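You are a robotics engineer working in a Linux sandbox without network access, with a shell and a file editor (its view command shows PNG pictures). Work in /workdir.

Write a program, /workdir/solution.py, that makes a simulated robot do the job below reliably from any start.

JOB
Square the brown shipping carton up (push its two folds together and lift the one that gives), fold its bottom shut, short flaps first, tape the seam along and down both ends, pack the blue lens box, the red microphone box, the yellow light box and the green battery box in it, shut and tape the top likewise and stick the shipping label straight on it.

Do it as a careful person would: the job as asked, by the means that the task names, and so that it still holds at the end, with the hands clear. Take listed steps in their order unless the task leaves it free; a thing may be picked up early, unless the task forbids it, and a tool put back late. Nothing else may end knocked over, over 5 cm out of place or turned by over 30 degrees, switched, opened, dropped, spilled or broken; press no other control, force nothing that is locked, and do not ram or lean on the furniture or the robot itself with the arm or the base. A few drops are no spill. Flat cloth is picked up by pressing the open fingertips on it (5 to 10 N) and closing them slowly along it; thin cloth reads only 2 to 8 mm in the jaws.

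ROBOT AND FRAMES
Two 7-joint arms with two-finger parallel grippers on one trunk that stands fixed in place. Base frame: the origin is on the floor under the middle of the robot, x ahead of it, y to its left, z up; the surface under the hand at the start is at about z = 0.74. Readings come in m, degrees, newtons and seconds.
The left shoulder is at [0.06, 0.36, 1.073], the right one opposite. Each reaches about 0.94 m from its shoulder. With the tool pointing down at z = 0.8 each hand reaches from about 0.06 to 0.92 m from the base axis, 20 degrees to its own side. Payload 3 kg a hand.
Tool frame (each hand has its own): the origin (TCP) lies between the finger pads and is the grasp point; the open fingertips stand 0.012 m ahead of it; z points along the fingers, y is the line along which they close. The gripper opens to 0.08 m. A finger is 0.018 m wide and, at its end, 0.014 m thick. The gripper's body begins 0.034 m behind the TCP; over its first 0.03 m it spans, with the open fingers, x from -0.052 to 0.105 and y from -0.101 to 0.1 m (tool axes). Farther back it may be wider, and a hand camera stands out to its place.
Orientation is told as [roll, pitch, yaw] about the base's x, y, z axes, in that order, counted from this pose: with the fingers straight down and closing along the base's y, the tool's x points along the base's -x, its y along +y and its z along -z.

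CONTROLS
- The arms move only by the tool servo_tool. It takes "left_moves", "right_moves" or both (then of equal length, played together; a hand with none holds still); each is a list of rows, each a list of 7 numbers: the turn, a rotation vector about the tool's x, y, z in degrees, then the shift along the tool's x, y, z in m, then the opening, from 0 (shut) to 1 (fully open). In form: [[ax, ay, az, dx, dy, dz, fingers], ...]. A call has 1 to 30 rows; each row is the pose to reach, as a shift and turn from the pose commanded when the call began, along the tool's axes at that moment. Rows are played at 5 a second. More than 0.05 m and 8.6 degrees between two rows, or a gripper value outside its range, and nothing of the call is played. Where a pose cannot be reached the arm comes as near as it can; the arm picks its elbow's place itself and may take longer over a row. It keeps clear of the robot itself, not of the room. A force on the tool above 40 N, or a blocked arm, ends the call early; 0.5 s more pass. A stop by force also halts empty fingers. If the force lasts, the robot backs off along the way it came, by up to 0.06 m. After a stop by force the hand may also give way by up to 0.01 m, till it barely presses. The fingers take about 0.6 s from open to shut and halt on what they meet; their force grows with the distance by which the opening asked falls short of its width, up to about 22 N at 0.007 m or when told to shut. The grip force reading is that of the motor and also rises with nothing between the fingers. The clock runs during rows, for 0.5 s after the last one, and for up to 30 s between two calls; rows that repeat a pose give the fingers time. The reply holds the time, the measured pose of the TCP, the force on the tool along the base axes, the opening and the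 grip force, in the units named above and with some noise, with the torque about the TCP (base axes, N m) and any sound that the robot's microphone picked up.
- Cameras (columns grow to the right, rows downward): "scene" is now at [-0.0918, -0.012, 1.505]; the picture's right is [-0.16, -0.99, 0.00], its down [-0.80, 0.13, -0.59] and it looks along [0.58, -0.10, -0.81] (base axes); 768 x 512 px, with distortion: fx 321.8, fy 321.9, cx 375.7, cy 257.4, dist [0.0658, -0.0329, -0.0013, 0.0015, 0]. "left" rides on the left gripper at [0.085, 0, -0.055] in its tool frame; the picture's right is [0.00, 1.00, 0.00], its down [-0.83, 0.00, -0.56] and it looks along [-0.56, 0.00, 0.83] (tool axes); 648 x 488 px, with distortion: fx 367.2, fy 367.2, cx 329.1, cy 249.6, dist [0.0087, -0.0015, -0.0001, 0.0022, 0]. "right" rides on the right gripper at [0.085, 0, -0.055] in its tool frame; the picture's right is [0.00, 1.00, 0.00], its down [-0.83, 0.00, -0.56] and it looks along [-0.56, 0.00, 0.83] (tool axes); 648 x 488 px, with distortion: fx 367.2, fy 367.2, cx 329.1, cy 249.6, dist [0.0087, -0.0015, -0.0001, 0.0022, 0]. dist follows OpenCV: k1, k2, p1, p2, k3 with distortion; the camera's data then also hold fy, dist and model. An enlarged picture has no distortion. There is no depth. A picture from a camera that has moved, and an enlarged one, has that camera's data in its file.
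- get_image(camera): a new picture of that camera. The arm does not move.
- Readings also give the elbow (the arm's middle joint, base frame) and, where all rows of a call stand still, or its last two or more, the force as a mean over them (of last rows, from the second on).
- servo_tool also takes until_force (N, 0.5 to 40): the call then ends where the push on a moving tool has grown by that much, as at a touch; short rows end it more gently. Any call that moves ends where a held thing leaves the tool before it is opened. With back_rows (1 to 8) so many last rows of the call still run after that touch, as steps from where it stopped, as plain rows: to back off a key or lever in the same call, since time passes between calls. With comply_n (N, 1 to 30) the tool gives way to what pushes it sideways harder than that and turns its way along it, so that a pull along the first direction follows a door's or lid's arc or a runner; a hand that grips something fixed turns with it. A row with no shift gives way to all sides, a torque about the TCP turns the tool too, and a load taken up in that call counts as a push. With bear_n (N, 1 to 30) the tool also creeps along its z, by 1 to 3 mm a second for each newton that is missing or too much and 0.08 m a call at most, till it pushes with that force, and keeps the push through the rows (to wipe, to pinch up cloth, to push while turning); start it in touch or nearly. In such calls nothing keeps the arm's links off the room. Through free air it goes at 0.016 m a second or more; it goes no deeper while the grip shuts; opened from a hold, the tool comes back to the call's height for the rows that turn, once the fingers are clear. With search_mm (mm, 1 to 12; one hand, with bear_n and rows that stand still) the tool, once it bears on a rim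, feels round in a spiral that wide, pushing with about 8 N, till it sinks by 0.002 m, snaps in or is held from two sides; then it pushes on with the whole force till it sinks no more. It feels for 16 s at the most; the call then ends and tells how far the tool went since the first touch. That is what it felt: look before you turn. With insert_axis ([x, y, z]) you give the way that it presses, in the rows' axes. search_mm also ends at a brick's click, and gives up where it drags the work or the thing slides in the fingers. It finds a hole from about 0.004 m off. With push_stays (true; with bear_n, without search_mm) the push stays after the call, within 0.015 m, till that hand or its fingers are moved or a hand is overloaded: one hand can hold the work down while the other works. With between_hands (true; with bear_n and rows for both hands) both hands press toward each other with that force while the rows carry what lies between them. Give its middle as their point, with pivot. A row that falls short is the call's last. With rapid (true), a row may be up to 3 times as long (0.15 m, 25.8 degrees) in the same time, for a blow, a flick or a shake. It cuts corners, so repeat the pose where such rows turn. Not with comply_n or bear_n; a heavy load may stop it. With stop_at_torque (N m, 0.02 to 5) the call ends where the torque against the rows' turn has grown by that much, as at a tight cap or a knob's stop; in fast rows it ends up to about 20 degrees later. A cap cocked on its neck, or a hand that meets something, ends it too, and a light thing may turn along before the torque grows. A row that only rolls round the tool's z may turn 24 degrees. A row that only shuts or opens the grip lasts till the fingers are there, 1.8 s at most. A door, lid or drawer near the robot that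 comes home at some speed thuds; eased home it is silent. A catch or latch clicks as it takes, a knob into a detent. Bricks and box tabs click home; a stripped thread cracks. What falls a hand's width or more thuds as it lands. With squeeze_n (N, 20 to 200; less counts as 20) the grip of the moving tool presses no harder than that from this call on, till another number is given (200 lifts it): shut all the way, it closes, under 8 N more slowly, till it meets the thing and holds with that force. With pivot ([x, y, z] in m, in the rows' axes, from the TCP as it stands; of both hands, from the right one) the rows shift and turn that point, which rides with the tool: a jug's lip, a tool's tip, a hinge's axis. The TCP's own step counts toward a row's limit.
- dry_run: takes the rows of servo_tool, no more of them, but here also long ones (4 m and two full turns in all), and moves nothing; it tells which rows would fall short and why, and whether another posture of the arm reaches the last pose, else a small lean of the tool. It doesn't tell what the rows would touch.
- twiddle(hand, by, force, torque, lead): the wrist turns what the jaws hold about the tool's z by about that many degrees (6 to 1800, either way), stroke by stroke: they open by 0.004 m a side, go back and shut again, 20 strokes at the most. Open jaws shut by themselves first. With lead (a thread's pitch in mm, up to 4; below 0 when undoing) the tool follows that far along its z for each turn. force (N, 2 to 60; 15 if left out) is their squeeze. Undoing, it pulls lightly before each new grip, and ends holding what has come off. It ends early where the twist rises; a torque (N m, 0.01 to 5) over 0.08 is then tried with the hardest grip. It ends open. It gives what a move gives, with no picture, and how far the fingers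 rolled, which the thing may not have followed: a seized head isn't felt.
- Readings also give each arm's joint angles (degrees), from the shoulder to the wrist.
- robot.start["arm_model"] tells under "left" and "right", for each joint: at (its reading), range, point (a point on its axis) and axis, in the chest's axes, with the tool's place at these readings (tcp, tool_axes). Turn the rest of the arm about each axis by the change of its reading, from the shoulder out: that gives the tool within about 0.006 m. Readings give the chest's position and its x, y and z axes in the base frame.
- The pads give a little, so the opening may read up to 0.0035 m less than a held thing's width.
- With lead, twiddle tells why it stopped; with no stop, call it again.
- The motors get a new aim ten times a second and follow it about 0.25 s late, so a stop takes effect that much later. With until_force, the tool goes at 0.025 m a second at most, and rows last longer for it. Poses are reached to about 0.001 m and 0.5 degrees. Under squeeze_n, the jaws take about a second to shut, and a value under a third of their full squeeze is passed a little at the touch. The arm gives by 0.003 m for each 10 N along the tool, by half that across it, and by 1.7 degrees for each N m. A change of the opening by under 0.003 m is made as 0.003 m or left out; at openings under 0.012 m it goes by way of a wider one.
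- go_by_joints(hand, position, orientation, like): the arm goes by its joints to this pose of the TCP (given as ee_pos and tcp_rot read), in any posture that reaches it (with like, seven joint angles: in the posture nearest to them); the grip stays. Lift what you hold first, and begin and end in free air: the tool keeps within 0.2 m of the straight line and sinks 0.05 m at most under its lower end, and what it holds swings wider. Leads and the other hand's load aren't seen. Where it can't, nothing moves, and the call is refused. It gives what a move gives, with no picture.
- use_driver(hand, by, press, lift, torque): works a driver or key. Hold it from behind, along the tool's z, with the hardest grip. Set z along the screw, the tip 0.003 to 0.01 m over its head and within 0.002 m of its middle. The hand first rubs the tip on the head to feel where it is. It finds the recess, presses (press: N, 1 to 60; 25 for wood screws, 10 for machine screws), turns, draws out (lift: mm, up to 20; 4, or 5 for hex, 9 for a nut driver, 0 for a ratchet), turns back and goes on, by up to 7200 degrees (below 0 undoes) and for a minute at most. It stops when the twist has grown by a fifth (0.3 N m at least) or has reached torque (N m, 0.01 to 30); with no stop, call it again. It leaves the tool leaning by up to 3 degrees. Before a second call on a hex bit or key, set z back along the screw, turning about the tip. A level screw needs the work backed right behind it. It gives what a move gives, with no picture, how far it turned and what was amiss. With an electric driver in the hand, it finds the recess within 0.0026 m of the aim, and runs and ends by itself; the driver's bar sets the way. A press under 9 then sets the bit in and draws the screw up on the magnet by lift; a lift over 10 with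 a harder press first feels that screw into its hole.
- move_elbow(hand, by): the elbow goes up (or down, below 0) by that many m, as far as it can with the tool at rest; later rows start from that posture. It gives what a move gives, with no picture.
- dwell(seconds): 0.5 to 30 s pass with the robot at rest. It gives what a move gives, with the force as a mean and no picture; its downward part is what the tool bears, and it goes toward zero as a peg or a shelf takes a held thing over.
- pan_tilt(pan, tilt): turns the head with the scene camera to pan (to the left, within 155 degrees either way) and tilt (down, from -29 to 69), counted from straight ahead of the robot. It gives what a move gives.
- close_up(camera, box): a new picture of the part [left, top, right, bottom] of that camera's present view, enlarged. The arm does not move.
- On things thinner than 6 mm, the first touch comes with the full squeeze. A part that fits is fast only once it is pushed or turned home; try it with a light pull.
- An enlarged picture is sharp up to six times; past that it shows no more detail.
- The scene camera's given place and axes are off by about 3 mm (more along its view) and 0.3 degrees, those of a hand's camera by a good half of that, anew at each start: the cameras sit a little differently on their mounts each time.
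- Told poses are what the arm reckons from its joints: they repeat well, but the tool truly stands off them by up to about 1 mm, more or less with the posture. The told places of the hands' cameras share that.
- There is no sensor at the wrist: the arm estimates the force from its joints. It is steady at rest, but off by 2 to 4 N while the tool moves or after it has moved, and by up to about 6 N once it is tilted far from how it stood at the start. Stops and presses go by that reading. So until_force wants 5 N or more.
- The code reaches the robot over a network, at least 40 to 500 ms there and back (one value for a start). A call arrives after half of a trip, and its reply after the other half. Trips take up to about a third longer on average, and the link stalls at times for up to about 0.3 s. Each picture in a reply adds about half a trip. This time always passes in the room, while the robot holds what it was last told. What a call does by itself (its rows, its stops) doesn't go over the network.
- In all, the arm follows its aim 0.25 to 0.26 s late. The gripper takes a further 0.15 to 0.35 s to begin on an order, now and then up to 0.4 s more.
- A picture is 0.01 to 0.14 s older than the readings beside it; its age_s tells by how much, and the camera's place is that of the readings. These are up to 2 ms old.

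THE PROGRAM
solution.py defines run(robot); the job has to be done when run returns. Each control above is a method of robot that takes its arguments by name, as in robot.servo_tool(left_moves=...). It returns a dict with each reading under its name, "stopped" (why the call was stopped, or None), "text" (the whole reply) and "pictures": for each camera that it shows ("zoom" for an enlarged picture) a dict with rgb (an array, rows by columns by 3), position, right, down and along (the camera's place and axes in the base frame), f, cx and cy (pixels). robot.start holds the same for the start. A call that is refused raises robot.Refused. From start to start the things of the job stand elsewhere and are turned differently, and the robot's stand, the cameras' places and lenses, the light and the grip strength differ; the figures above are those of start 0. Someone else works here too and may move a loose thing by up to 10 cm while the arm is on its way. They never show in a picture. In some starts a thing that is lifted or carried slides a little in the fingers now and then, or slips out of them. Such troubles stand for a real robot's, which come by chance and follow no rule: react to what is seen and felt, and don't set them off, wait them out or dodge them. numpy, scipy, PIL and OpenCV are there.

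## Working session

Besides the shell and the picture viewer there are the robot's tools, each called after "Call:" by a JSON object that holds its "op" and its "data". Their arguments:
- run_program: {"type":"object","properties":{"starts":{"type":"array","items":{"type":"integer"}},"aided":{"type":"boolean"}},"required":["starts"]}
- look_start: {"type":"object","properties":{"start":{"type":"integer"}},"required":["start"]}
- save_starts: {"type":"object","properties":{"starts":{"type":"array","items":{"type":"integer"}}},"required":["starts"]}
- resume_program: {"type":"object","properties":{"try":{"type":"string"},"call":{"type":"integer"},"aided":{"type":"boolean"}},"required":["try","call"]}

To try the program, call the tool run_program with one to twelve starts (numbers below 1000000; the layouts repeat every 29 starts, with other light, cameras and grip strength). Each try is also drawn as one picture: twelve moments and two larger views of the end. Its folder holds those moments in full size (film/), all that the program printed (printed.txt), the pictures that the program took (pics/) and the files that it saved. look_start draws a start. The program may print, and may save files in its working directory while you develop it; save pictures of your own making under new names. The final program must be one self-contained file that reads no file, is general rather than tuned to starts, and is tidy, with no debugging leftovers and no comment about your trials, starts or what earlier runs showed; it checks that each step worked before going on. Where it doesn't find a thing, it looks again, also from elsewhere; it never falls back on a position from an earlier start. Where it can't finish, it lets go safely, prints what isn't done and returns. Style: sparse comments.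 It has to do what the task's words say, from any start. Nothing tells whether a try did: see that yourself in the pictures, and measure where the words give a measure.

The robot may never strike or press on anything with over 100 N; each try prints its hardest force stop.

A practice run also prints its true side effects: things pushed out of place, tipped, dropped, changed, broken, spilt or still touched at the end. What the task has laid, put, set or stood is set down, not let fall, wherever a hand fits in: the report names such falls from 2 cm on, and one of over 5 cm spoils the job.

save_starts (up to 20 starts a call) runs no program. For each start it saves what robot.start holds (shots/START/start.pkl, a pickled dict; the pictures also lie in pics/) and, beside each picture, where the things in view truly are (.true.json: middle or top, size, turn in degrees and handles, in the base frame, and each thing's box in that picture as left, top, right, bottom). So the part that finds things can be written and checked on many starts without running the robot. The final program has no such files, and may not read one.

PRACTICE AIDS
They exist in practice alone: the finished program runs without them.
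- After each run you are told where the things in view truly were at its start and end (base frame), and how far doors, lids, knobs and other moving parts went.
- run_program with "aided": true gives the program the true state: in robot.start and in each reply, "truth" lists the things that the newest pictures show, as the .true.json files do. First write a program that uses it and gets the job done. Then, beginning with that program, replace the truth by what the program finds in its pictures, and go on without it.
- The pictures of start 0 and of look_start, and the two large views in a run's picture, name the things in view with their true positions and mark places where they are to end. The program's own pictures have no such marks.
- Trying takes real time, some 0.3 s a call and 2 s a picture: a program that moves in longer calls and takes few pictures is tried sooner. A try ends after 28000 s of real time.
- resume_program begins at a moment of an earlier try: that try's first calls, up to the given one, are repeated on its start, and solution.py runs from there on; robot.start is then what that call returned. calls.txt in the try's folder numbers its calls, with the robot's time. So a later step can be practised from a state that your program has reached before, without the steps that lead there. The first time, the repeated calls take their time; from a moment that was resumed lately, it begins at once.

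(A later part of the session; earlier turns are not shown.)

```bash
cd /workdir && sed -n 1,420p src/d_job.py
```

```text
def diagonal(angle):
    """The distance between the two folds of the carton when it is opened by this angle."""
    return math.sqrt(LENGTH ** 2 + WIDTH ** 2 + 2 * LENGTH * WIDTH * cos(angle)) + CARD * sin(angle / 2)


def on_flap(box, out, long, angle, reach, lean, inside=False):
    """Open fingertips side by side on a flap that is folded inward by angle, reach from its crease."""
    crease = box.at + out * ((WIDTH if long else LENGTH) + CARD) / 2 - (0 if long else CARD) * UP
    along, face = UP * cos(angle) - out * sin(angle), out * cos(angle) + UP * sin(angle)
    R = leaning(out, lean)
    return crease + reach * along + (-TIP if inside else TIP) * face - 0.005 * R[:, 2], R, 1.0


def pressing(point, R, opening=1.0):
    return point - TIP * R[:, 2], R, opening


def gun_pose(box, back, height, handle):
    """The hand that holds the gun's roller back from the carton's middle, above its top, the handle raised so far."""
    travel = -box.ahead
    along, across = travel * cos(handle) + UP * sin(handle), UP * cos(handle) - travel * sin(handle)
    roller = box.at + back * travel + (height + 0.003) * UP
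    return roller + along * GUN_ROLLER[0] - across * GUN_ROLLER[1], axes(np.cross(along, across), across)


def pinching(spot):
    """The hand that holds the label by its near end, the jaws sloping down ahead."""
    R = leaning(-spot.ahead, 42, -spot.left)
    return turn(R[:, 1] * np.sign(R[2, 1]), -45) @ R


def watching(spot):
    """The hand that looks at the label, ready to pinch it."""
    return spot.at - 0.085 * spot.ahead + 0.06 * spot.left + 0.11 * UP, pinching(spot), 0.5


class Job:
    def __init__(self, robot):
        self.rig = Rig(robot)
        self.arms = self.left, self.right = self.rig.arms
        self.box = None

    # Looking

    def above(self, spot, z, lean=20, span=0.19):
        """Both hands over a spot, their cameras looking in from either side."""
        return {a: (level(spot.at, z) + a.side * span * spot.left, leaning(a.side * spot.left, lean), 1.0) for a in self.arms}

    def rise(self):
        self.rig.both({a: (level(a.p, max(a.p[2], 1.1)),) for a in self.arms}, speed=0.15, may_stop=True)

    def stand_back(self, span=0.4):
        self.rise()
        self.rig.both(self.above(Spot(vec(0.45, 0, 0), 0), 1.15, 10, span), hold=1, slack=0.05)

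    def seek(self, model, spot, *stations, twist=0.0):
        """Come near a thing through these stations, looking from each; follow it if it has been moved."""
        for attempt in range(4):
            for station in stations:
                guess, poses = spot, station(spot)
                if station is stations[0]:
                    self.rig.ready(poses, twist=twist)
                else:
                    self.rig.both(poses, hold=1)
                views = [self.rig.picture(arm.name) for arm in poses]
                spot = model.find(views, guess)
                if spot is None or spot.apart(guess) > 0.03 or abs(spot.yaw - guess.yaw) > 15:
                    break
            else:
                if model is CARTON:
                    self.views = views
                return spot
            if spot is None:
                self.stand_back(0.4 + 0.04 * attempt)
                spot = model.find([self.rig.head_view(guess.at, 0.35)], guess, 0.4) or guess
        raise Failed("the %s was not found" % model.name)

    def look(self, box):
        self.box = self.seek(CARTON, box, lambda spot: self.above(spot, spot.at[2] + 0.19))
        return self.box

    def park(self, arm):
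        self.rig.go(arm, self.above(self.box, self.box.at[2] + 0.22, span=0.32)[arm])

    def survey(self):
        def bench(label):
            return Spot(level(label.at, TABLE) + 0.41 * label.left, label.yaw)

        def find(model, at, yaw, radius):
            spot = model.find([view], Spot(at, yaw), radius)
            check(spot, "the %s was not found" % model.name)
            return spot

        for attempt, (aside, span) in enumerate(((0.0, 0.4), (-0.2, 0.5), (0.2, 0.5))):
            self.stand_back(span)
            view = self.rig.head_view(vec(0.55, aside, TABLE), 0.42 + abs(aside))
            try:
                flat = self.flat = find(FLAT, vec(0.55, 0, TABLE), 0, 0.5)
                gun = self.gun = find(GUN, level(flat.at, GUN_HEIGHT) - vec(0, 0.3, 0), 0, 0.3)
                self.goods = {item.name: find(item_model(item), level(flat.at, TRAY_FLOOR + item.size[2] / 2) + vec(0, 0.33, 0), 0, 0.3)
                              for item in ITEMS}
                break
            except Failed:
                if attempt == 2:
                    raise
        guess = Spot(level(gun.at + 0.0935 * gun.ahead - 0.106 * gun.left, LABEL_HEIGHT), gun.yaw)
        self.label = self.seek(LABEL, guess, lambda spot: {self.right: self.above(spot, 1.02, 0, 0.04)[self.right]})
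        self.bench = bench(self.label)
        self.backstop = self.bench.at[0] + backstop(view, bench(guess) if guess.apart(self.label) < 0.03 else self.bench)

    def on_bench(self, x, z):
        return level(self.bench.at + self.bench.ahead * (x - self.bench.at[0]) / self.bench.ahead[0], z)

    def work_place(self, rim, leftmost=0.07):
        """Where the right arm can draw the gun along the seam, clear of what stands behind."""
        at = self.on_bench(min(0.54, self.backstop - (0.21 if rim == HIGH_RIM else 0.24), self.bench.at[0]), rim)
        at[1] = np.clip(max(0.03, 0.07 - 0.55 * (at[0] - 0.38)), at[1] - 0.04, at[1] + leftmost)
        return Spot(at, 0.0)

    # Squaring up

    def slide_flat(self, flat, goal):
        def press(spot, heights):
            return {a: (level(spot.at, z) + a.side * 0.115 * spot.left, leaning(a.side * spot.left, a.side * 6), 1.0) for a, z in zip(self.arms, heights)}

        heights = TABLE + 0.0215, TABLE + 0.0255
        self.rig.both(raised(press(flat, heights), 0.03))
        self.rig.bear(press(flat, heights), 9)
        heights = [a.p[2] for a in self.arms]
        self.rig.both(*[press(flat.toward(goal, k / 3), heights) for k in (1, 2, 3)], speed=0.08, spin=15, hold=1)
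        self.rig.both(raised(press(goal, heights), 0.03), speed=0.1)

    def by_folds(self, spot, angle, push, heights, tilts, roll=0):
        """The fingertips in the carton's two folds."""
        span = math.sqrt(diagonal(angle) ** 2 - (heights[0] - heights[1]) ** 2)
        folds = [level(spot.at, TABLE + h) + a.side * span / 2 * spot.left for a, h in zip(self.arms, heights)]
        poses = {}
        for arm, fold, other, tilt in zip(self.arms, folds, folds[::-1], tilts):
            R = turn(spot.left, roll) @ leaning(arm.side * spot.left, tilt)
            poses[arm] = (fold + push * unit(other - fold) - R @ vec(-0.009, 0, TIP), R, 0.6)
        return poses

    def squeeze(self, spot):
        return (self.left.force - self.right.force) @ spot.left / 2

    @contextmanager
    def carrying(self):
        """Should the work with both hands fail, lower the carton till it rests and part the hands."""
        try:
            yield
        except Failed:
            self.rig.both({a: (a.p - max(0.0, min(0.14, a.p[2] - 0.76)) * UP,) for a in self.arms}, speed=0.025, until_force=8, may_stop=True)
            apart = unit(level(self.left.p - self.right.p, 0))
            self.rig.both({a: (a.p + 0.02 * a.side * apart,) for a in self.arms}, speed=0.04, may_stop=True)
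            raise

    def lay_out(self):
        """Slide the flat carton to where there is room for the fingers at both folds."""
        back = np.clip(self.bench.at[0] - 0.38, 0.125, 0.15)
        goal = Spot(self.bench.at - back * self.bench.ahead + 0.005 * self.bench.left, self.bench.yaw)
        for _ in range(4):
            flat = self.flat = self.seek(FLAT, self.flat, lambda spot: self.above(replace(spot, at=spot.at + 0.03 * spot.ahead), 0.98, 10))
            if abs((flat.at - goal.at) @ goal.left) < 0.008 and flat.apart(goal) < 0.02 and abs(flat.yaw - goal.yaw) < 4:
                return flat
            self.slide_flat(flat, goal)
            self.flat = goal
        raise Failed("the flat carton would not slide into place")

    def square_up(self):
        if self.box is None:
            flat = self.lay_out()
            with self.carrying():
                self.open_up(flat)
                box = self.stand_up(flat)
            self.look(box)
        check(abs(self.box.shear) < 12, "the carton does not stand square")

    def open_up(self, flat):
        rig = self.rig
        low, upright = (0.0015, 0.007), (0, -8)
        beside = self.by_folds(flat, 0, -0.008, low, upright)
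        rig.both(raised(beside, 0.03), slack=0.03)
        rig.both(beside, speed=0.06, hold=1)
        free, push = self.squeeze(flat), 0.009
        for _ in range(3):
            rig.both(self.by_folds(flat, 0, push, low, upright), speed=0.012, hold=1)
            missing = 26 - (self.squeeze(flat) - free)
            if abs(missing) < 2.5:
                break
            push += np.clip(0.0004 * missing, -0.003, 0.003)
        check(missing < 12, "the fingers missed the carton's folds")
        rig.both(self.by_folds(flat, 0, push, (0.0215, low[1]), upright), speed=0.01)
        rig.both(self.by_folds(flat, 10, 0.010, (0.04, low[1]), upright), self.by_folds(flat, 15, 0.007, (0.06, low[1]), upright), speed=0.03)
        rig.both(self.by_folds(flat, 20, 0.005, (0.09, 0.03), (0, 0)), self.by_folds(flat, 30, 0.003, (0.13, 0.12), (10, 10)), speed=0.08, spin=20, hold=1)
        check(self.squeeze(flat) - free < 15, "the carton did not open")

    def stand_up(self, flat):
        """Turn the opened carton bottom up in the air, fold it past square so that it springs back square, set it down."""
        def held(spot, angle, height=0.2, tilt=85, roll=90, push=0.003):
            return self.by_folds(spot, angle, push, (height, height), (tilt, tilt), roll)

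        rig = self.rig
        x = min(0.56, self.bench.at[0] - 0.03, self.backstop - 0.18)
        middle = Spot(self.on_bench(min(x, self.bench.at[0] - 0.07), TABLE), flat.yaw)
        place = Spot(self.on_bench(x, TABLE), -27.0)
        rig.both(held(flat.toward(middle, 0.5), 40, 0.17, 20, 0), held(middle, 45, tilt=45, roll=0), speed=0.08, spin=20)
        rig.both(*[held(middle, 45, tilt=tilt, roll=0) for tilt in (65, 85)], speed=0.05, spin=20)
        rig.both(*[held(middle, 50, roll=roll) for roll in (30, 60, 90)], speed=0.05, spin=30)
        rig.both(*[held(middle.toward(place, max(0, angle - 80) / 56), angle, 0.2 - 0.04 * (angle - 50) / 86, push=0.002)
                   for angle in range(66, 137, 14)], speed=0.05, spin=20, hold=2)
        rig.both(held(place, 128, 0.15), held(place, 118, 0.133), speed=0.04, hold=1)
        rig.both(*[held(place, angle, 0.133, push=0.002) for angle in (100, 85, 68)], speed=0.05, hold=1)
        rig.both(held(place, 60, 0.2), held(place, 55, 0.24))
        return Box(level(place.at, HIGH_RIM), place.yaw + 54)

    # Folding

    def fold_short_flaps(self):
        """Crease them far past flat, so that they stay down."""
        rig, box = self.rig, self.box
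        ends = {self.left: box.ahead, self.right: -box.ahead}

        def short(angle, reach, lean):
            poses = {}
            for arm, out in ends.items():
                R = leaning(out, lean * (1.3 if arm is self.left else 0.5), arm.side * box.left)
                along, face = UP * cos(angle) - out * sin(angle), out * cos(angle) + UP * sin(angle)
                finger = R @ vec(0, -0.047 * np.sign(R[:, 1] @ out), 0.005)
                poses[arm] = (box.at + out * LENGTH / 2 + reach * along + TIP * face - finger, R, 1.0)
            return poses

        def creased(gap):
            return {a: (box.at + out * (LENGTH / 2 + 0.04 - gap) - 0.022 * UP, leaning(out, 0, a.side * box.left), 1.0)
                    for a, out in ends.items()}

        rig.both(raised(short(-15, 0.06, 0), 0.1), short(-15, 0.06, 0))
        way = [short(*a) for a in ((10, 0.06, 0), (30, 0.06, 10), (45, 0.058, 20), (60, 0.052, 28), (75, 0.045, 28), (90, 0.04, 28),
                                   (105, 0.039, 28), (120, 0.038, 28), (140, 0.035, 20), (155, 0.032, 8))]
        rig.both(*way, creased(0.012), speed=0.05, spin=25)
        rig.both(creased(0.001), speed=0.02, hold=2)
        rig.both(*way[:3:-1], speed=0.08)
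        rig.both(raised(way[4], 0.1), raised(short(0, 0.06, 0), 0.1))
        check(min(self.look(replace(box, flaps=(0, 0, 93, 93))).flaps[2:]) > 25, "a short flap is still up")

    def fold_long_flaps(self):
        rig, box = self.rig, self.box
        rig.both(raised(self.long_flaps(box, -20, 0.06, 15), 0.05), self.long_flaps(box, -20, 0.06, 15))
        rig.both(*[self.long_flaps(box, angle, 0.055, 20 + angle / 5) for angle in (0, 15, 30, 45, 60, 75, 88)], speed=0.05, hold=2)
        self.leave_flaps(box)

    def long_flaps(self, box, angle, reach, lean, inside=False):
        return {a: on_flap(box, a.side * box.left, True, angle, reach, lean, inside) for a in self.arms}

    def leave_flaps(self, box):
        self.rig.both(self.long_flaps(box, 60, 0.06, 35), self.long_flaps(box, 25, 0.07, 30), speed=0.12)
        flaps = self.look(replace(box, flaps=(43, 43, 90, 90))).flaps
        check(min(flaps[:2]) > 25 and min(flaps[2:]) > 45, "the flaps are not folded in")

    def spread_flaps(self):
        rig, box = self.rig, self.box
        inside = [self.long_flaps(box, angle, 0.06, 20, True) for angle in (8, -10, -30, -50, -70, -85)]
        rig.both(raised(inside[0], 0.08))
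        rig.both(inside[0], speed=0.1)
        rig.both(*inside[1:], speed=0.06, hold=1)
        rig.both(inside[3], self.long_flaps(box, -20, 0.075, 20, True), raised(self.long_flaps(box, -20, 0.075, 20, True), 0.05), speed=0.15)
        check(max(self.look(replace(box, flaps=(-41, -41, 0, 0))).flaps[:2]) < -20, "the long flaps are in the way")

    def fold_top(self):
        rig, box, left, right = self.rig, self.look(self.box), self.left, self.right

        def short(angle, reach):
            return {left: on_flap(box, -box.ahead, False, angle, reach, max(0, angle / 14)),
                    right: on_flap(box, box.ahead, False, angle, reach, 20 + angle / 10)}

        def long(arm, angle, reach=0.058, lean=45):
            return on_flap(box, arm.side * box.left, True, angle, reach, lean)

        def fold_long(arm):
            p, R, g = long(arm, -55, 0.062, 50)
            rig.go(arm, (p + 0.03 * arm.side * box.left + 0.09 * UP, R, g), (p + 0.03 * arm.side * box.left + 0.02 * UP,), (p,), speed=0.15)
            rig.go(arm, *[long(arm, angle) for angle in (-35, -15, 0, 20, 40, 55)], speed=0.06, hold=1)

        check(max(box.flaps[:2]) < -20, "the long flaps are in the way")
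        halfway = self.above(Spot(box.at, box.yaw + 45), box.at[2] + 0.19, 5, 0.16)
        rig.ready(halfway, twist=15)
        rig.ready({right: raised(short(-10, 0.06), 0.08)[right]}, twist=30)
        rig.ready({left: raised(short(-10, 0.06), 0.08)[left]})
        rig.both(short(-10, 0.06), speed=0.1)
        way = [short(*a) for a in ((10, 0.055), (30, 0.055), (50, 0.055), (70, 0.052), (90, 0.045), (103, 0.04), (112, 0.036))]
        rig.both(*way, speed=0.06, hold=1)
        rig.both(way[4], way[3], short(45, 0.06), raised(short(30, 0.06), 0.08), speed=0.15)
        hold = pressing(box.at + 0.04 * box.left - 0.006 * UP, leaning(box.left, 8))
        rig.both(halfway, {left: (hold[0] + 0.1 * UP, hold[1]), right: self.above(box, box.at[2] + 0.16, 30)[right]})
        rig.go(left, hold, speed=0.05, hold=2)
        fold_long(right)
        rig.go(left, (hold[0] + 0.09 * UP + 0.02 * box.left,), speed=0.12)
        fold_long(left)
        rig.both(*[self.long_flaps(box, angle, 0.055, 40) for angle in (72, 89)], speed=0.06, hold=2)
        self.leave_flaps(box)

    # Carrying

    def clasp(self, spot, z, push, tilt, roll=0):
        """The open fingertips of both hands on the long walls."""
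        poses = {}
        for arm in self.arms:
            out, Q = arm.side * spot.left, turn(spot.left, roll)
            R, flat = Q @ leaning(out, tilt), Q @ leaning(out, 90)
            edge = vec(0.009 if tilt > 90 else -0.009, 0, 0)
            wall = level(spot.at, z) + out * (WIDTH / 2 + CARD - push)
            poses[arm] = (wall + flat @ edge - R @ (edge + vec(0, 0, TIP)), R, 1.0)
        return poses

    def take_by_walls(self, box, z, tilt):
        self.rig.ready(raised(self.clasp(box, z, -0.04, tilt), 0.13))
        self.rig.both(self.clasp(box, z, -0.03, tilt), self.clasp(box, z, -0.01, tilt), speed=0.12)
        free = self.squeeze(box)
        self.rig.both(self.clasp(box, z, 0.005, tilt), speed=0.02, hold=2)
        check(self.squeeze(box) - free > 4, "the hands missed the carton")

    def carry_to(self, place):
        rig, box, tilt = self.rig, self.box, 28
        z, lift = box.at[2] - 0.042, 0.015 if box.at[2] == HIGH_RIM else 0.001
        self.take_by_walls(box, z, tilt)
        with self.carrying():
            rig.both(*[self.clasp(box.toward(place, k / 4), z + lift, 0.005, tilt) for k in range(5)], speed=0.07, spin=15)
        rig.both(self.clasp(place, z, 0.005, tilt), speed=0.012, hold=1, may_stop=True)
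        rig.both(self.clasp(place, z, -0.01, tilt), speed=0.04)
        rig.both(self.clasp(place, z + 0.03, -0.03, tilt), self.clasp(place, z + 0.15, -0.05, tilt))
        self.look(replace(box, at=place.at, yaw=place.yaw))

    def turn_over(self):
        rig, box, place = self.rig, self.box, self.work_place(LOW_RIM, 0.0)
        if box.at[2] == HIGH_RIM:
            self.take_by_walls(box, HIGH_RIM - 0.054, 50)
            z = TABLE + 0.057
            with self.carrying():
                rig.both(self.clasp(box, 0.94, 0.005, 50), speed=0.08)
                rig.both(*[self.clasp(box, 0.94, 0.005, tilt) for tilt in (60, 70, 80, 90)], spin=25)
                rig.both(*[self.clasp(box, 0.94, 0.005, 90, roll) for roll in range(30, 181, 30)], spin=30)
                self.box = Box(place.at, place.yaw)
                rig.both(self.clasp(box, 0.94, 0.005, 100, 180), self.clasp(place, 0.94, 0.005, 115, 180), speed=0.08, spin=25)
                rig.both(self.clasp(place, z + 0.012, 0.005, 115, 180), speed=0.08, hold=1)
            rig.both(self.clasp(place, z + 0.001, 0.005, 115, 180), speed=0.01, hold=2, may_stop=True)
            rig.both(self.clasp(place, z, -0.01, 115, 180), self.clasp(place, z + 0.05, -0.04, 115, 180), speed=0.08)
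            rig.both(self.clasp(place, 1.02, -0.1, 115, 180), {a: (None, leaning(a.side * place.left, 40, -place.ahead)) for a in self.arms})
            self.look(self.box)
        check(max(self.box.flaps) < 20, "the carton does not stand open")

    # Taping

    def pick(self, arm, grasp, width, name):
        """Close on a thing that is this wide and lift it a little; grasp gives the hand's pose at a height over it."""
        rig, opening = self.rig, grasp(0.0)[2]
        rig.go(arm, grasp(0.0), speed=0.05, hold=1)
        rig.grip(arm, 0.0)
        if abs(arm.width - width) > 0.005:
            rig.grip(arm, 0.08 * opening)
            raise Failed("the grip on the %s missed" % name)
        rig.go(arm, grasp(0.03)[:1], speed=0.05)

    def put_back(self, arm, grasp, height):
        rig = self.rig
        rig.go(arm, grasp(height)[:2], grasp(0.03)[:2], speed=0.15, spin=30, slack=0.03)
        rig.go(arm, grasp(0.0)[:2], speed=0.03, hold=1, may_stop=True)
        rig.grip(arm, 0.08 * grasp(0.0)[2])
        rig.go(arm, grasp(0.2), slack=0.03)

    def tape(self):
        rig, arm = self.rig, self.right

        def grasp(gun, lift):
            return gun.at + lift * UP, leaning(-gun.ahead, 0), 0.6

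        place = self.work_place(self.box.at[2])
        for _ in range(2):
            if self.box.apart(place) > 0.01 or abs(self.box.yaw) > 3:
                self.carry_to(place)
        rig.go(arm, grasp(self.gun, max(0.15, arm.p[2] - GUN_HEIGHT)))
        self.gun = self.seek(GUN, self.gun, *[lambda spot, lift=lift: {arm: grasp(spot, lift)} for lift in (0.15, 0.05)])
        self.pick(arm, partial(grasp, self.gun), GUN_HANDLE, GUN.name)
        try:
            rig.go(arm, grasp(self.gun, 0.3)[:1], speed=0.15)
            self.draw_tape()
        except Failed:
            rig.both({a: (a.p + 0.12 * UP,) for a in self.arms}, speed=0.05, may_stop=True)
            raise
        finally:
            rig.go(self.left, self.above(self.box, self.box.at[2] + 0.19)[self.left])
            if arm.width > GUN_HANDLE / 2:
                rig.go(arm, gun_pose(self.box, 0, 0.09, 90))
                self.put_back(arm, partial(grasp, self.gun), 0.33)
        self.inspect_tape()

    def inspect_tape(self):
        rig, box = self.rig, self.look(replace(self.box, flaps=(90, 90, 90, 90)))
        check(min(box.flaps[:2]) > 58, "the tape does not hold the flaps")
        for arm, end in zip(self.arms, (1, -1)):
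            home = arm.p, arm.R
            rig.go(arm, (box.at + end * LENGTH / 2 * box.ahead + 0.11 * UP, leaning(end * box.ahead, 0)), hold=1, slack=0.03)
            view = rig.picture(arm.name)
            rig.go(arm, home, slack=0.03)
            check(min(tape_cover(view, box, end)) > 0.75, "the tape is incomplete")

    def draw_tape(self):
        """Roll up the far end, along the seam and down the near end and cut, while the left hand holds the carton."""
        rig, box, left, right = self.rig, self.box, self.left, self.right
        top, end = box.at + 0.002 * UP, LENGTH / 2

        def roll(*points, **options):
            rig.go(right, *[gun_pose(box, *point) for point in points], hold=1, **options)

        across = pressing(top - 0.06 * box.ahead, leaning(-box.ahead, 20), 0.85)
        beside = pressing(top + 0.062 * box.left, leaning(box.left, 35))
        p, R = gun_pose(box, -end - 0.027, 0.1, 107)
        rig.move({right: [(p - 0.12 * box.left, R), (p,)], left: [(across[0] + 0.16 * UP + 0.1 * box.left + 0.04 * box.ahead,) + across[1:], ()]}, speed=0.15, spin=30)
        rig.go(left, (across[0] + 0.13 * UP,), (across[0] + 0.07 * UP,))
        rig.bear({left: across}, 16)
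        rig.heard.clear()
        roll((-end - 0.027, -0.047, 107), speed=0.08)
```

```bash
cd /workdir && sed -n 420,570p src/d_job.py
```

```text
        roll((-end - 0.027, -0.047, 107), speed=0.08)
        roll((-end - 0.010, -0.047, 107), speed=0.02)
        roll((-end - 0.010, -0.005, 107), *[(-end - 0.011 * cos(a), 0.009 * sin(a) - 0.002, 107 - a / 11) for a in (20, 45, 70, 90)], speed=0.03)
        roll((-0.04, 0.007, 90), speed=0.04, spin=15)
        rig.go(left, (across[0] + 0.065 * UP,), (beside[0] + 0.075 * UP + 0.06 * box.left - 0.05 * box.ahead,),
               (beside[0] + 0.04 * UP + 0.02 * box.left,) + beside[1:])
        rig.bear({left: beside}, 16)
        roll((0.05, 0.007, 68), (end - 0.005, 0.007, 48), speed=0.05, spin=15)
        roll(*[(end + 0.012 * sin(a), 0.012 * cos(a) - 0.004, 46 - a / 6.4) for a in (0, 25, 50, 75, 90)],
             (end + 0.007, -0.014, 32), (end + 0.007, -0.048, 32), speed=0.03)
        for handle in (48, 55):
            roll((end - 0.003 + 0.0255 * sin(handle) - 0.0113 * cos(handle), -0.047, handle), speed=0.03, spin=15)
            if rig.hears("snap"):
                break
        roll((end + 0.03, -0.045, handle), (end + 0.025, 0.06, 65), speed=0.08)
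        rig.go(left, (left.p + 0.05 * UP,))

    # Packing

    def pack(self, item):
        rig, arm = self.rig, self.left

        def grasp(spot, lift):
            camera = spot.left if item.by_ends else spot.ahead if far else -spot.ahead
            return spot.at + (item.size[2] / 2 + lift) * UP, leaning(-camera, item.lean, camera), min(1.0, (item.grip + 0.02) / 0.08)

        if is_packed(self.views, self.box, item):
            return
        spot = self.goods[item.name]
        far = spot.at[0] > 0.69
        self.park(self.right)
        rig.go(arm, grasp(spot, 0.2), slack=0.05)
        spot = self.goods[item.name] = self.seek(item_model(item), spot, *[lambda at, lift=lift: {arm: grasp(at, lift)} for lift in (0.12, 0.045)], twist=30)
        self.pick(arm, partial(grasp, spot), item.grip, item.name)
        try:
            rig.go(arm, grasp(spot, 0.2)[:1], speed=0.15, slack=0.03)
            self.put_in(item)
        except Failed:
            if arm.g == 0 and arm.width > item.grip / 2:
                self.rise()
                self.put_back(arm, partial(grasp, spot), 0.2)
            raise
        check(is_packed([rig.picture(arm.name)], self.box, item), "the %s is not in the carton" % item.name)

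    def put_in(self, item):
        rig, arm, box = self.rig, self.left, self.box
        ahead, left, height = item.place
        upright = leaning(-box.left, item.lean, box.left)
        over = box.at + left * box.left
        goal = level(over + ahead * box.ahead, TABLE + height)
        if not item.tip:
            over = over + ahead * box.ahead
        rig.ready({arm: (over + 0.14 * UP, upright)}, twist=35)
        rig.go(arm, (over + 0.01 * UP,), speed=0.08)
        rig.go(arm, (goal, turn(box.left, item.tip) @ upright), speed=0.04, spin=15, hold=2)
        rig.grip(arm, item.grip + 0.012)
        rig.go(arm, (goal + 0.02 * UP,), (over + 0.02 * UP, upright), (over + 0.14 * UP,), speed=0.08, spin=25)

    # Labelling

    def take_label(self):
        rig, arm = self.rig, self.right
        rig.go(arm, (self.box.at + 0.19 * UP - 0.06 * self.box.left, pinching(self.box), 0.5), (watching(self.label)[0] + 0.03 * UP,))
        label = self.label = self.seek(LABEL, self.label, lambda spot: {arm: watching(spot)})
        bend = label.at + (LABEL_END - LABEL_SIZE[0] / 2) * label.ahead

        def lifting(angle, opening, below=0.0):
            """The lower pad under the label's free end, which is bent up by angle."""
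            end = bend + LABEL_END * (UP * sin(angle) - label.ahead * cos(angle))
            along, across = label.ahead * cos(48) - UP * sin(48), label.ahead * sin(48) + UP * cos(48)
            return end + 0.005 * along + (opening / 2 - below) * across, pinching(label), opening / 0.08

        p, R, g = lifting(0, 0.04, 0.004)
        rig.go(arm, (p - 0.035 * label.ahead + 0.05 * UP, R, g), (p - 0.035 * label.ahead,))
        rig.go(arm, (p,), speed=0.05, hold=1)
        rig.go(arm, *[lifting(*a) for a in ((0, 0.04), (16, 0.04), (32, 0.04), (40, 0.03), (45, 0.02), (48, 0.012), (50, 0.0))], speed=0.01, hold=4)
        rig.go(arm, (arm.p + 0.012 * label.ahead + 0.035 * UP,), (arm.p + 0.025 * label.ahead + 0.135 * UP,), speed=0.05, hold=2)

    def lay_label(self):
        rig, arm, box = self.rig, self.right, self.box
        place = Spot(box.at + 0.002 * UP - 0.04 * box.left - 0.03 * box.ahead, box.yaw)
        far = place.at + (LABEL_SIZE[0] / 2 - 0.004) * box.ahead

        def lay(back, height):
            return far - back * box.ahead + height * UP, pinching(box)

        self.park(self.left)
        self.take_label()
        for lowest in (0.024, 0.022):
            rig.go(arm, (*lay(0.067, 0.15), 0.0), lay(0.067, 0.12), speed=0.12, hold=4)
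            rig.go(arm, lay(0.067, 0.085), lay(0.082, 0.055), lay(0.088, 0.038), speed=0.03)
            rig.go(arm, lay(0.093, lowest), speed=0.012, hold=2, may_stop=True)
            rig.grip(arm, 0.012)
            rig.go(arm, lay(0.125, 0.03), lay(0.15, 0.05), speed=0.025)
            rig.go(arm, lay(0.15, 0.11), watching(place), hold=1)
            label = LABEL.find([rig.picture(arm.name)], place, 0.0)
            if label and label.apart(place) < 0.04:
                self.label = label
                return
        raise Failed("the label is not on the carton")

    def press_label(self):
        rig, arm, middle = self.rig, self.right, self.label.at
        R = leaning(-self.label.left, 0)
        self.park(self.left)
        rig.go(arm, (middle + 0.1 * UP, R, 1.0))
        for opening in (1.0, 0.52, 0.0):
            rig.go(arm, pressing(middle + 0.008 * UP, R, opening), speed=0.08, hold=3)
            rig.go(arm, pressing(middle - 0.003 * UP, R, opening), (None,), pressing(middle + 0.008 * UP, R, opening), speed=0.012, may_stop=True)
        rig.go(arm, (middle + 0.12 * UP,))
        box = self.look(self.box)
        label = LABEL.find(self.views, self.label, 0.0)
        check(label and abs(wrapped(label.yaw - box.yaw, 90)) < 8, "the label is not straight on the carton")

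    def steps(self):
        return (("finding the things", self.survey), ("squaring the carton up", self.square_up),
                ("folding the bottom's short flaps", self.fold_short_flaps), ("folding the bottom's long flaps", self.fold_long_flaps),
                ("taping the bottom", self.tape), ("turning the carton over", self.turn_over), ("opening the top", self.spread_flaps),
                *[("packing the " + item.name, partial(self.pack, item)) for item in ITEMS],
                ("folding the top shut", self.fold_top), ("taping the top", self.tape),
                ("laying the label on", self.lay_label), ("pressing the label down", self.press_label))

    def attempt(self, step, tries=3):
        """Do a step, and again after a fresh look if it fails; returns the last trouble or None."""
        for again in range(tries):
            try:
                if again and self.box:
                    self.look(self.box)
                return step()
            except Failed as why:
                trouble = why
                with suppress(Failed):
                    self.rise()
        return trouble


def run(robot):
    job = Job(robot)
    steps = job.steps()
    for i, (_, step) in enumerate(steps):
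        trouble = job.attempt(step)
        if trouble:
            print("Stopped: %s. Not done: %s." % (trouble, ", ".join(name for name, _ in steps[i:])))
            return
    print("The carton is packed, taped and labelled.")
```

```bash
cd /workdir && cat src/x_dbg.py; cat b.sh lg.sh va.sh; ls runs | tail -20; cat ds.py; cat cal.py
```

```text
# ---- development only
import json, sys
np.set_printoptions(precision=4, suppress=True, linewidth=200)
LOG = open('log.txt', 'w'); LOOKS = open('looks.jsonl', 'w'); TR = {}; LASTPIC = []
def log(*a): print(*a, file=LOG, flush=True)
def short_name(n): return n.replace('brown shipping carton', 'C')
def summary(truth):
    out = []
    for t in truth:
        n = short_name(t['name'])
        if 'now' in t:
            if abs(t['now']) > 2.5 and n not in ('C back wall', 'C right wall'): out.append(''.join(w[0] for w in n.split()[1:]) + '=%.0f' % t['now'])
        elif 'centre' in t and 'yaw' in t:
            o = TR.get(n)
            if o is None or np.linalg.norm(np.subtract(o['centre'], t['centre'])) > 0.0025 or abs(o['yaw'] - t['yaw']) > 1.5 or abs(o['tilt'] - t['tilt']) > 1.5:
                out.append('%s%s y%.0f t%.0f' % (n.split()[-2 if 'box' in n else -1], t['centre'], t['yaw'], t['tilt']))
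            else: continue
        TR[n] = t
    return ' '.join(sorted(out))
_take = Rig.take
def take(self, reply):
    r = _take(self, reply); self.reply = reply
    f = sys._getframe(1); names = []
    while f:
        if isinstance(f.f_locals.get('self'), Job): names.append('%s:%d' % (f.f_code.co_name, f.f_lineno))
        f = f.f_back
    s = '#%s %.0fs %s ' % (getattr(self.robot, '_n', '?'), reply.get('time', 0), names[0] if names else '')
    if 'pictures' in reply and reply['pictures']: LASTPIC.append((getattr(self.robot, '_n', 0), list(reply['pictures'])))
    for a in self.arms:
        q = np.array(reply.get(a.name + '_joint angles', [0] * 7)); m = np.minimum(q - [-164, -99, -164, 6, -164, -33, -209], [164, 99, 164, 174, 164, 179, 119] - q)
        s += '%s%s F%s w%.0f %s' % (a.name[0].upper(), np.round(a.at, 3).tolist(), np.round(a.force).astype(int).tolist(), a.width * 1000, 'q%d!%d ' % (m.argmin() + 1, m.min()) if m.min() < 10 else '')
    if not reply.get('pictures') or 'time' in reply:
        log(s.replace(', ', ','), summary(reply.get('truth') or []).replace(', ', ','))
        log('   q', *[np.round(reply[a.name + '_joint angles']).astype(int).tolist() + np.round(reply[a.name + '_elbow'], 2).tolist() for a in self.arms])
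    else: summary(reply.get('truth') or [])
    for l in reply.get('text', '').split('\n'):
        if l.strip() and not l.startswith(('left_', 'right_', 'time', 'chest', 'head', 'left joints', 'right joints', 'truth', 'stops so far')) and not reply.get('pictures'): log('   >', l[:260])
    return r
Rig.take = take
def T(rig, name):
    for t in rig.reply.get('truth') or []:
        if short_name(t['name']) == name: return t
    return TR.get(name)
RIG = []
def true_of(m, guess):
    rig = RIG[0]
    if m is FLAT:
        t = T(rig, 'C'); y = t['yaw'] + 90; return Spot(level(t['centre'], TABLE) - 0.08 * heading(y + 90), y)
    if m is GUN:
        t = T(rig, 'red tape gun'); y = t['yaw']; return Spot(level(t['centre'], GUN_HEIGHT) - 0.0335 * heading(y) - 0.0176 * heading(y + 90), y)
    if m is LABEL:
        t = T(rig, 'shipping label'); return Spot(vec(*t['centre']), t['yaw'] + 90)
    if m is CARTON:
        t = T(rig, 'C'); w = T(rig, 'C back wall'); return Spot(level((vec(*t['centre']) + vec(*w['centre'])) / 2, guess.at[2]), guess.yaw + wrapped(t['yaw'] - guess.yaw, 180))
    t = T(rig, m.name); return Spot(vec(*t['centre']), wrapped(t['yaw'], 90))
def js(s): return None if s is None else {k: (np.asarray(v).tolist()) for k, v in s.__dict__.items()}
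_find = Model.find
def find(self, views, guess, *a):
    r = _find(self, views, guess, *a)
    try: t = true_of(self, guess)
    except Exception: t = None
    print(json.dumps({'kind': self.name, 'guess': js(guess), 'found': js(r), 'true': js(t), 'score': self.score, 'pics': [v.n for v in views]}), file=LOOKS, flush=True)
    log('   SEE %s %.2f' % (self.name, self.score), 'NONE' if r is None else 'from guess %s err %s %s' % (Spot.since(r, guess).round(), t and Spot.since(r, t).round(1), (np.round(r.flaps), round(r.shear, 1)) if self is CARTON else ''))
    return r
Model.find = find
_vinit = View.__init__
def vinit(self, p): _vinit(self, p); self.n = LASTPIC[-1] if LASTPIC else None
View.__init__ = vinit
_taped = tape_cover
def tape_cover(*a): r = _taped(*a); log('   TAPE', np.round(r, 2)); return r
_packed = is_packed
def is_packed(*a): r = _packed(*a); log('   PACKED', a[2].colour, r); return r
_finit = Failed.__init__
def finit(self, *a): _finit(self, *a); log('   FAILED', *a); print('failed:', *a)
Failed.__init__ = finit

CAM_AT, CAM_ALONG = vec(0.085, 0, -0.055), unit(vec(-0.562, 0, 0.827))
def view_pose(target, along, dist, y):
    along = unit(along); y = unit(np.asarray(y, float) - np.dot(y, along) * along)
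    R = axes(along, y) @ axes(CAM_ALONG, vec(0, 1, 0)).T
    return np.asarray(target) - along * dist - R @ CAM_AT, R
def swing(rig, arm, p, R, like=None):
    rpy = Rotation.from_matrix(R @ DOWN_POSE).as_euler("xyz", degrees=True)
    rig.take(rig.robot.go_by_joints(hand=arm.name, position=[float(v) for v in p], orientation=[float(v) for v in rpy], **({} if like is None else {"like": [float(v) for v in like]}))); arm.sync()

import pickle, copy
STATES = {}; JOB = []
_jinit = Job.__init__
def jinit(self, robot): JOB.append(self); _jinit(self, robot); RIG.append(self.rig)
Job.__init__ = jinit
def dump(rig):
    if not JOB: return
    st = {k: (type(v).__name__, v.__dict__) if isinstance(v, Spot) else {n: s.__dict__ for n, s in v.items()} if k == 'goods' else v for k, v in JOB[0].__dict__.items() if isinstance(v, (Spot, float)) or k == 'goods'}
    with open('states.pkl', 'ab') as f: pickle.dump((getattr(rig.robot, '_n', 0), [(a.p, a.R, a.g) for a in rig.arms], st), f)
_play = Rig.play
def play(self, *a): dump(self); return _play(self, *a)
Rig.play = play
def restore(robot, name, n):
    """state after log line #n"""
    job = Job(robot); f = open('/workdir/runs/%s/states.pkl' % name, 'rb')
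    while True:
        k, arms, st = pickle.load(f)
        if k >= n: break
    for a, (p, R, g) in zip(job.arms, arms): a.p, a.R, a.g = p, R, g
    for k, v in st.items():
        setattr(job, k, {n: Spot(**d) for n, d in v.items()} if k == 'goods' else globals()[v[0]](**v[1]) if isinstance(v, tuple) else v)
    return job

_run = run
def run(robot):
    try: _run(robot)
    finally:
        if QUIET: robot.pan_tilt(pan=150, tilt=-25); robot.get_image(camera='scene')
QUIET = False
#!/bin/bash
# b.sh [extra files]: development build
cd /workdir; cat src/a_rig.py src/b_view.py $(ls src/c_*.py 2>/dev/null) src/d_job.py src/x_dbg.py "$@" > solution.py && python3 -m py_compile solution.py
#!/bin/bash
# lg.sh run from to [width]
awk -v a=${2:-0} -v b=${3:-9999} '/^#/{n=substr($1,2)+0} n>=a&&n<=b' runs/$1/log.txt | grep -v "${Q:-^   q}" | grep -v ' 0s \|> taken\|times; it has\|^carton\|^flat' | sed 's/ w80//g; s/ [bflr][bt]f=\(90\|89\|-41\)//g; s/ lw=8[89]//; s/\([^0-9]\)0\.\([0-9]\)/\1.\2/g; s/ (the readings are from.*//' | cut -c1-${4:-200}
python3 virt.py all > v/t.txt; sed 's/  */ /g' v/t.txt | awk '{k=$3; e=$NF; n[k]++; if(e>.001){m[k]++; l[k]=l[k]" "$1}; if(!(k in w)||e>w[k]){w[k]=e; s[k]=$0}} END{for(k in n) print n[k], m[k]+0, s[k], "|", l[k]}' | sort -k5,5 | cut -c1-210
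041_start49
041_start50
042_start30
042_start34
042_start47
042_start50
043_start50
044_start50
045_start50
046_start30
046_start34
046_start35
046_start47
047_start34
048_start59
048_start76
049_start60
049_start63
049_start69
049_start78
import json, glob, os, sys, re, pickle
for f in ('src/a_rig.py','src/b_view.py'): exec(compile(open('/workdir/'+f).read(),f,'exec'))
np.set_printoptions(precision=4, suppress=True, linewidth=200)
def load(f):
    f=f[:-4] if f.endswith('.png') else f
    d=json.load(open(f+'.json')); d['rgb']=cv2.imread(f+'.png')[...,::-1].copy(); v=View(d); v.file=f+'.png'; return v
def obj(d):
    if d is None: return None
    return (Box if 'flaps' in d else Spot)(**{k:(np.array(v) if k=='at' else tuple(v) if k=='flaps' else v) for k,v in d.items()})
def looks(run):
    fs=[f for f in sorted(glob.glob('/workdir/runs/%s/pics/*.png'%run)) if '/000_' not in f]; out=[]; i=0
    for l in open('/workdir/runs/%s/looks.jsonl'%run):
        d=json.loads(l); files=[]
        for n,(c,) in d['pics']:
            while i<len(fs) and not fs[i].endswith(c+'.png'): i+=1
            if i<len(fs): files.append(fs[i]); i+=1
        if len(files)==len(d['pics']): out.append(dict(kind=d['kind'],guess=obj(d['guess']),true=obj(d['true']),files=files,run=run))
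    return out
RUNS=[os.path.basename(os.path.dirname(f)) for f in sorted(glob.glob('/workdir/runs/*/looks.jsonl')) if open(f).readline().startswith('{"kind": "survey"')]
def ortho(v,o,ex,ey,xr,yr,res,grid=0.01):
    xs=np.arange(xr[0],xr[1],res); ys=np.arange(yr[1],yr[0],-res)
    P=np.asarray(o,float)+xs[None,:,None]*np.asarray(ex,float)+ys[:,None,None]*np.asarray(ey,float)
    uv=v.pixels(P).astype(np.float32); im=cv2.remap(v.rgb,uv[...,0],uv[...,1],cv2.INTER_LINEAR)[...,::-1].copy()
    if grid:
        for x in np.arange(np.ceil(xr[0]/grid)*grid,xr[1],grid):
            c=int(round((x-xr[0])/res)); cv2.line(im,(c,0),(c,8),(0,255,255),1); cv2.putText(im,'%d'%round(x*1000),(c-8,20),0,0.33,(0,0,255),1)
        for y in np.arange(np.ceil(yr[0]/grid)*grid,yr[1],grid):
            c=int(round((yr[1]-y)/res)); cv2.line(im,(0,c),(im.shape[1],c) if abs(y)<1e-6 else (40,c),(0,255,255),1); cv2.putText(im,'%d'%round(y*1000),(2,c-2),0,0.38,(0,0,255),1)
    return im
def pic(run,n,cam):
    """picture taken at log line #n"""
    fs=sorted(glob.glob('/workdir/runs/%s/pics/*.png'%run)); fs=[f for f in fs if '/000_' not in f]
    return fs
def seen(run): return [json.loads(l) for l in open('/workdir/runs/%s/looks.jsonl'%run)]
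def picfile(run):
    """map from log call number to picture file"""
    fs=[f for f in sorted(glob.glob('/workdir/runs/%s/pics/*.png'%run)) if '/000_' not in f]
    ns=[int(m) for m in re.findall(r'^#(\d+) \S+ ', open('/workdir/runs/%s/log.txt'%run).read(), re.M)]
    return fs,ns
"""calibrate shape parameters over recorded looks"""
exec(open('/workdir/ds.py').read())
def calibrate(L, colour, shape, area, p0, names, gaps=0, nv=2, rounds=3):
    p=np.array(p0,float); data=[]
    for l in L:
        V=[load(f) for f in l['files'][:nv]]; M=Model(colour,None,area,gaps); data.append([l,V,[M.tint(v,l['true'].at) for v in V],l['true']])
    for it in range(rounds):
        M=Model(colour,lambda s:shape(s,p),area,gaps); E=[]; sc=[]
        for d in data:
            d[3],s=M.fit(d[1],d[3]); sc.append(s); E.append([M.edges(v,t,d[3],10 if it==0 else 5) for v,t in zip(d[1],d[2])])
        # gauss-newton with the poses eliminated
        A=[];b=[]
        for d,e in zip(data,E):
            def res(q,c):
                C=np.vstack(shape(d[3].changed(c),q)); return np.concatenate([((v.pixels(w@C)-pp)*n).sum(1) for v,(w,n,pp,_) in zip(d[1],e)])
            c0=d[3].since(d[3]); r=res(p,c0); w=1/np.sqrt(1+(r/2)**2)
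            Jq=np.column_stack([(res(p+1e-4*k,c0)-r)/0.1 for k in np.eye(len(p))])*w[:,None]; Jc=np.column_stack([(res(p,c0+.1*k)-r)/.1 for k in np.eye(len(c0))])*w[:,None]
            P=lambda X:X-Jc@np.linalg.solve(Jc.T@Jc+.05*np.eye(len(c0)),Jc.T@X)
            A.append(P(Jq)); b.append(P(r*w))
        A=np.vstack(A); b=np.concatenate(b); dp=-np.linalg.solve(A.T@A+3*np.eye(len(p)),A.T@b); p+=dp/1000
        print(it,'score %.2f/%.2f'%(min(sc),np.median(sc)),' '.join('%s=%.4f'%a for a in zip(names,p)))
    D=[]
    for l,V,T,s in data:
        t=l['true']; d=s.since(t); d[:2]=1000*(s.at-t.at)@t.ahead,1000*(s.at-t.at)@t.left; D.append(d)
    print('mean',np.mean(D,0).round(1),'sd',np.std(D,0).round(1)); return p,data
```

```bash
cd /workdir && ./lg.sh 049_start60 66 90 230; echo ------; ./lg.sh 049_start78 68 96 230
```

```text
#67 126s seek:629 L[.54,.22,1.112] F[0,-1,0] R[.601,-.291,.829] F[-2,2,2] w48  bbf=44 fbf=44 lbf=94 rbf=93
   SEE tape gun .58 from guess [-4. -0.  1.] err [-8.1 -.4  .4] 
#69 130s pick:920 L[.54,.22,1.112] F[-1,-1,0] R[.597,-.291,.779] F[-2,2,2] w48  bbf=44 fbf=44 lbf=94 rbf=93
#70 132s pick:921 L[.54,.22,1.112] F[0,-1,0] R[.597,-.291,.779] F[-3,2,4] w22  bbf=44 fbf=44 lbf=94 rbf=93
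#71 134s pick:925 L[.54,.22,1.112] F[0,0,0] R[.597,-.292,.808] F[0,0,-3] w22  bbf=44 fbf=44 gun[.64,-.274,.808] y0 t0 lbf=94 rbf=93
#72 136s tape:948 L[.54,.22,1.112] F[0,0,0] R[.597,-.291,1.079] F[-1,3,-5] w22  bbf=44 fbf=44 gun[.64,-.274,1.078] y0 t0 lbf=94 rbf=93
#73 142s draw_tape:981 L[.515,.134,1.096] F[1,2,0] w68 R[.758,.034,1.184] F[-5,1,-7] w22  bbf=44 fbf=44 gun[.763,.034,1.137] y179 t90 lbf=94 rbf=93
#74 144s draw_tape:982 L[.476,.033,1.006] F[0,1,1] w68 R[.758,.034,1.184] F[-3,3,-6] w22  bbf=44 fbf=44 lbf=94 rbf=93
#75 146s draw_tape:983 L[.475,.033,.949] F[1,1,9] w68 R[.759,.034,1.184] F[-4,3,-6] w22  bbf=78 fbf=76 lbf=94 rbf=93
#76 148s draw_tape:983 L[.476,.032,.94] F[0,1,12] w67 R[.758,.034,1.184] F[-4,3,-6] w22  bbf=88 fbf=88 lbf=94 rbf=93
#77 149s draw_tape:983 L[.476,.032,.938] F[-1,2,14] w67 R[.758,.034,1.184] F[-4,3,-6] w22  lbf=94 rbf=93
#78 150s draw_tape:983 L[.476,.032,.938] F[-1,2,18] w67 R[.758,.034,1.184] F[-4,3,-6] w22  lbf=94 rbf=93
#79 153s draw_tape:985 L[.476,.032,.938] F[0,1,18] w67 R[.758,.034,1.037] F[-4,1,-5] w22  gun[.762,.034,.991] y180 t90 lbf=94 rbf=93
#80 155s draw_tape:986 L[.476,.032,.938] F[-1,2,18] w67 R[.744,.032,1.038] F[4,1,-5] w22  gun[.75,.032,.992] y179 t90 lbf=94 rbf=93
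#81 159s draw_tape:987 L[.476,.032,.938] F[-2,2,18] w67 R[.71,.032,1.102] F[3,2,-6] w23  gun[.725,.032,1.057] y-177 t90 lbf=94 rbf=93
   > heard: rip, rip
#82 162s draw_tape:988 L[.475,.032,.938] F[-3,1,18] w67 R[.615,.031,1.112] F[6,2,-2] w30  gun[.65,.03,1.076] y-3 t89 lbf=94 rbf=93
   > heard: rip
#83 166s draw_tape:989 L[.539,.123,.974] F[0,0,1] R[.612,.033,1.108] F[-4,2,-7] w22  C[.341,.146,.075] y-22 t85 gun[.629,.033,1.055] y-113 t89
   > heard: snap, thud
#84 168s draw_tape:991 L[.539,.102,.944] F[-1,0,1] R[.612,.033,1.108] F[-4,2,-6] w22  
#85 170s draw_tape:991 L[.54,.103,.934] F[0,-1,0] R[.612,.033,1.108] F[-3,2,-6] w22  gun[.629,.032,1.055] y-110 t89
#86 171s draw_tape:991 L[.54,.103,.931] F[0,-1,1] R[.612,.033,1.108] F[-4,2,-6] w22  
#87 172s draw_tape:991 L[.54,.103,.928] F[0,-1,1] R[.612,.033,1.108] F[-3,2,-6] w22  gun[.629,.032,1.055] y-108 t89
#88 173s draw_tape:991 L[.54,.103,.925] F[0,-1,1] R[.612,.033,1.108] F[-4,2,-7] w22  
#89 180s draw_tape:992 L[.54,.103,.925] F[-1,-1,0] R[.341,.033,1.084] F[-2,1,-7] w22  gun[.389,.033,1.056] y-1 t89
#90 185s draw_tape:993 L[.54,.103,.925] F[0,-1,0] R[.29,.033,.997] F[-4,0,-2] w22  gun[.344,.033,.983] y-1 t90
------
#68 122s seek:629 L[.54,.166,1.112] F[0,-1,1] R[.439,-.396,.829] F[2,-1,2] w48  bbf=44 fbf=43 lbf=94
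   SEE tape gun .81 from guess [ 3. -0. -0.] err [ 1.7  .8 -.3] 
#70 125s pick:920 L[.54,.166,1.112] F[1,0,2] R[.441,-.396,.779] F[1,0,1] w48  bbf=44 fbf=43 lbf=94
#71 127s pick:921 L[.54,.166,1.112] F[1,0,2] R[.441,-.396,.779] F[2,0,1] w22  bbf=44 fbf=43 lbf=94
#72 128s pick:925 L[.54,.166,1.112] F[1,0,2] R[.441,-.396,.808] F[0,-2,-4] w22  bbf=44 fbf=43 gun[.474,-.38,.809] y-2 t0 lbf=94
#73 131s tape:948 L[.54,.166,1.112] F[2,0,1] R[.442,-.396,1.079] F[1,1,-3] w22  bbf=44 fbf=43 gun[.474,-.379,1.079] y-2 t0 lbf=94
#74 137s draw_tape:981 L[.516,.077,1.095] F[0,-1,0] w68 R[.758,-.025,1.184] F[4,2,-5] w22  bbf=44 fbf=43 gun[.766,-.025,1.148] y179 t90 lbf=94
#75 138s draw_tape:982 L[.475,-.024,1.005] F[1,0,1] w68 R[.758,-.025,1.184] F[4,4,-4] w22  bbf=44 fbf=43 lbf=94
#76 140s draw_tape:983 L[.475,-.024,.949] F[4,0,10] w68 R[.758,-.025,1.184] F[3,3,-5] w22  bbf=78 fbf=77 lbf=94
#77 142s draw_tape:983 L[.475,-.024,.94] F[1,-1,11] w67 R[.758,-.025,1.184] F[3,4,-5] w22  bbf=88 fbf=88 lbf=94
#78 143s draw_tape:983 L[.475,-.024,.938] F[1,-1,13] w66 R[.758,-.025,1.184] F[3,3,-5] w22  lbf=94
#79 144s draw_tape:983 L[.475,-.024,.938] F[0,0,18] w66 R[.758,-.025,1.184] F[3,3,-5] w22  lbf=94
#80 147s draw_tape:985 L[.475,-.024,.938] F[0,0,17] w66 R[.757,-.025,1.037] F[4,4,-3] w22  gun[.765,-.025,1.002] y179 t90 lbf=94
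#81 148s draw_tape:986 L[.475,-.024,.938] F[0,0,18] w66 R[.742,-.025,1.037] F[9,4,-5] w22  gun[.75,-.026,1.002] y179 t90 lbf=94
   > heard: rip
#82 152s draw_tape:987 L[.475,-.024,.938] F[1,0,17] w67 R[.707,-.024,1.101] F[4,4,-1] w22  gun[.719,-.024,1.067] y178 t90 lbf=94
   > heard: rip, rip
#83 156s draw_tape:988 L[.475,-.024,.938] F[1,0,17] w67 R[.61,-.024,1.109] F[4,3,2] w22  gun[.628,-.024,1.077] y-54 t90 lbf=94
   > heard: rip, rip
#84 160s draw_tape:989 L[.539,.066,.974] F[0,0,2] R[.61,-.024,1.109] F[4,0,6] w22  gun[.627,-.024,1.077] y171 t90 lbf=94
#85 162s draw_tape:991 L[.539,.045,.944] F[0,1,0] R[.61,-.024,1.109] F[4,1,5] w22  gun[.627,-.024,1.077] y179 t90 lbf=94
#86 163s draw_tape:991 L[.54,.045,.939] F[-2,0,12] R[.61,-.024,1.109] F[5,1,5] w22  gun[.627,-.024,1.077] y-172 t90 lbf=94
#87 164s draw_tape:991 L[.54,.045,.939] F[-3,-1,16] R[.61,-.024,1.109] F[5,1,5] w22  gun[.627,-.024,1.077] y152 t90 lbf=94
#88 171s draw_tape:992 L[.54,.045,.939] F[-3,0,16] R[.34,-.023,1.085] F[5,2,2] w22  gun[.374,-.023,1.073] y0 t90 lbf=94
   > heard: rip, rip, rip, rip
#89 176s draw_tape:993 L[.541,.045,.939] F[0,-1,15] R[.288,-.022,.996] F[-3,3,-2] w22 q4!3  C[.543,.059,.871] y-180 t90 gun[.325,-.022,.993] y0 t90 lbf=94
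   > heard: rip, rip
#90 178s draw_tape:996 L[.541,.045,.939] F[0,0,15] R[.326,-.022,1.03] F[2,1,-5] w22 q4!8  gun[.36,-.022,1.016] y0 t90 lbf=94
   > heard: snap
#91 182s draw_tape:999 L[.541,.045,.939] F[0,0,15] R[.359,-.022,1.158] F[3,3,-3] w22  gun[.388,-.022,1.136] y0 t90 lbf=94
#92 183s draw_tape:1000 L[.54,.046,.981] F[1,-1,0] R[.359,-.022,1.158] F[2,3,-4] w22  lbf=94
#93 185s tape:954 L[.54,.166,1.112] F[-1,1,0] R[.358,-.022,1.158] F[2,3,-3] w22  lbf=94
#94 188s tape:956 L[.541,.166,1.112] F[0,0,0] R[.57,-.024,1.192] F[4,1,-4] w22  gun[.587,-.024,1.16] y-41 t90 lbf=94
#95 195s put_back:929 L[.541,.166,1.112] F[0,-1,0] R[.441,-.396,.809] F[2,2,-3] w22  gun[.475,-.38,.809] y-2 t0 lbf=94
#96 197s put_back:930 L[.541,.166,1.112] F[0,0,0] R[.441,-.396,.779] F[3,0,-3] w22  gun[.475,-.38,.78] y-2 t0 lbf=94
```

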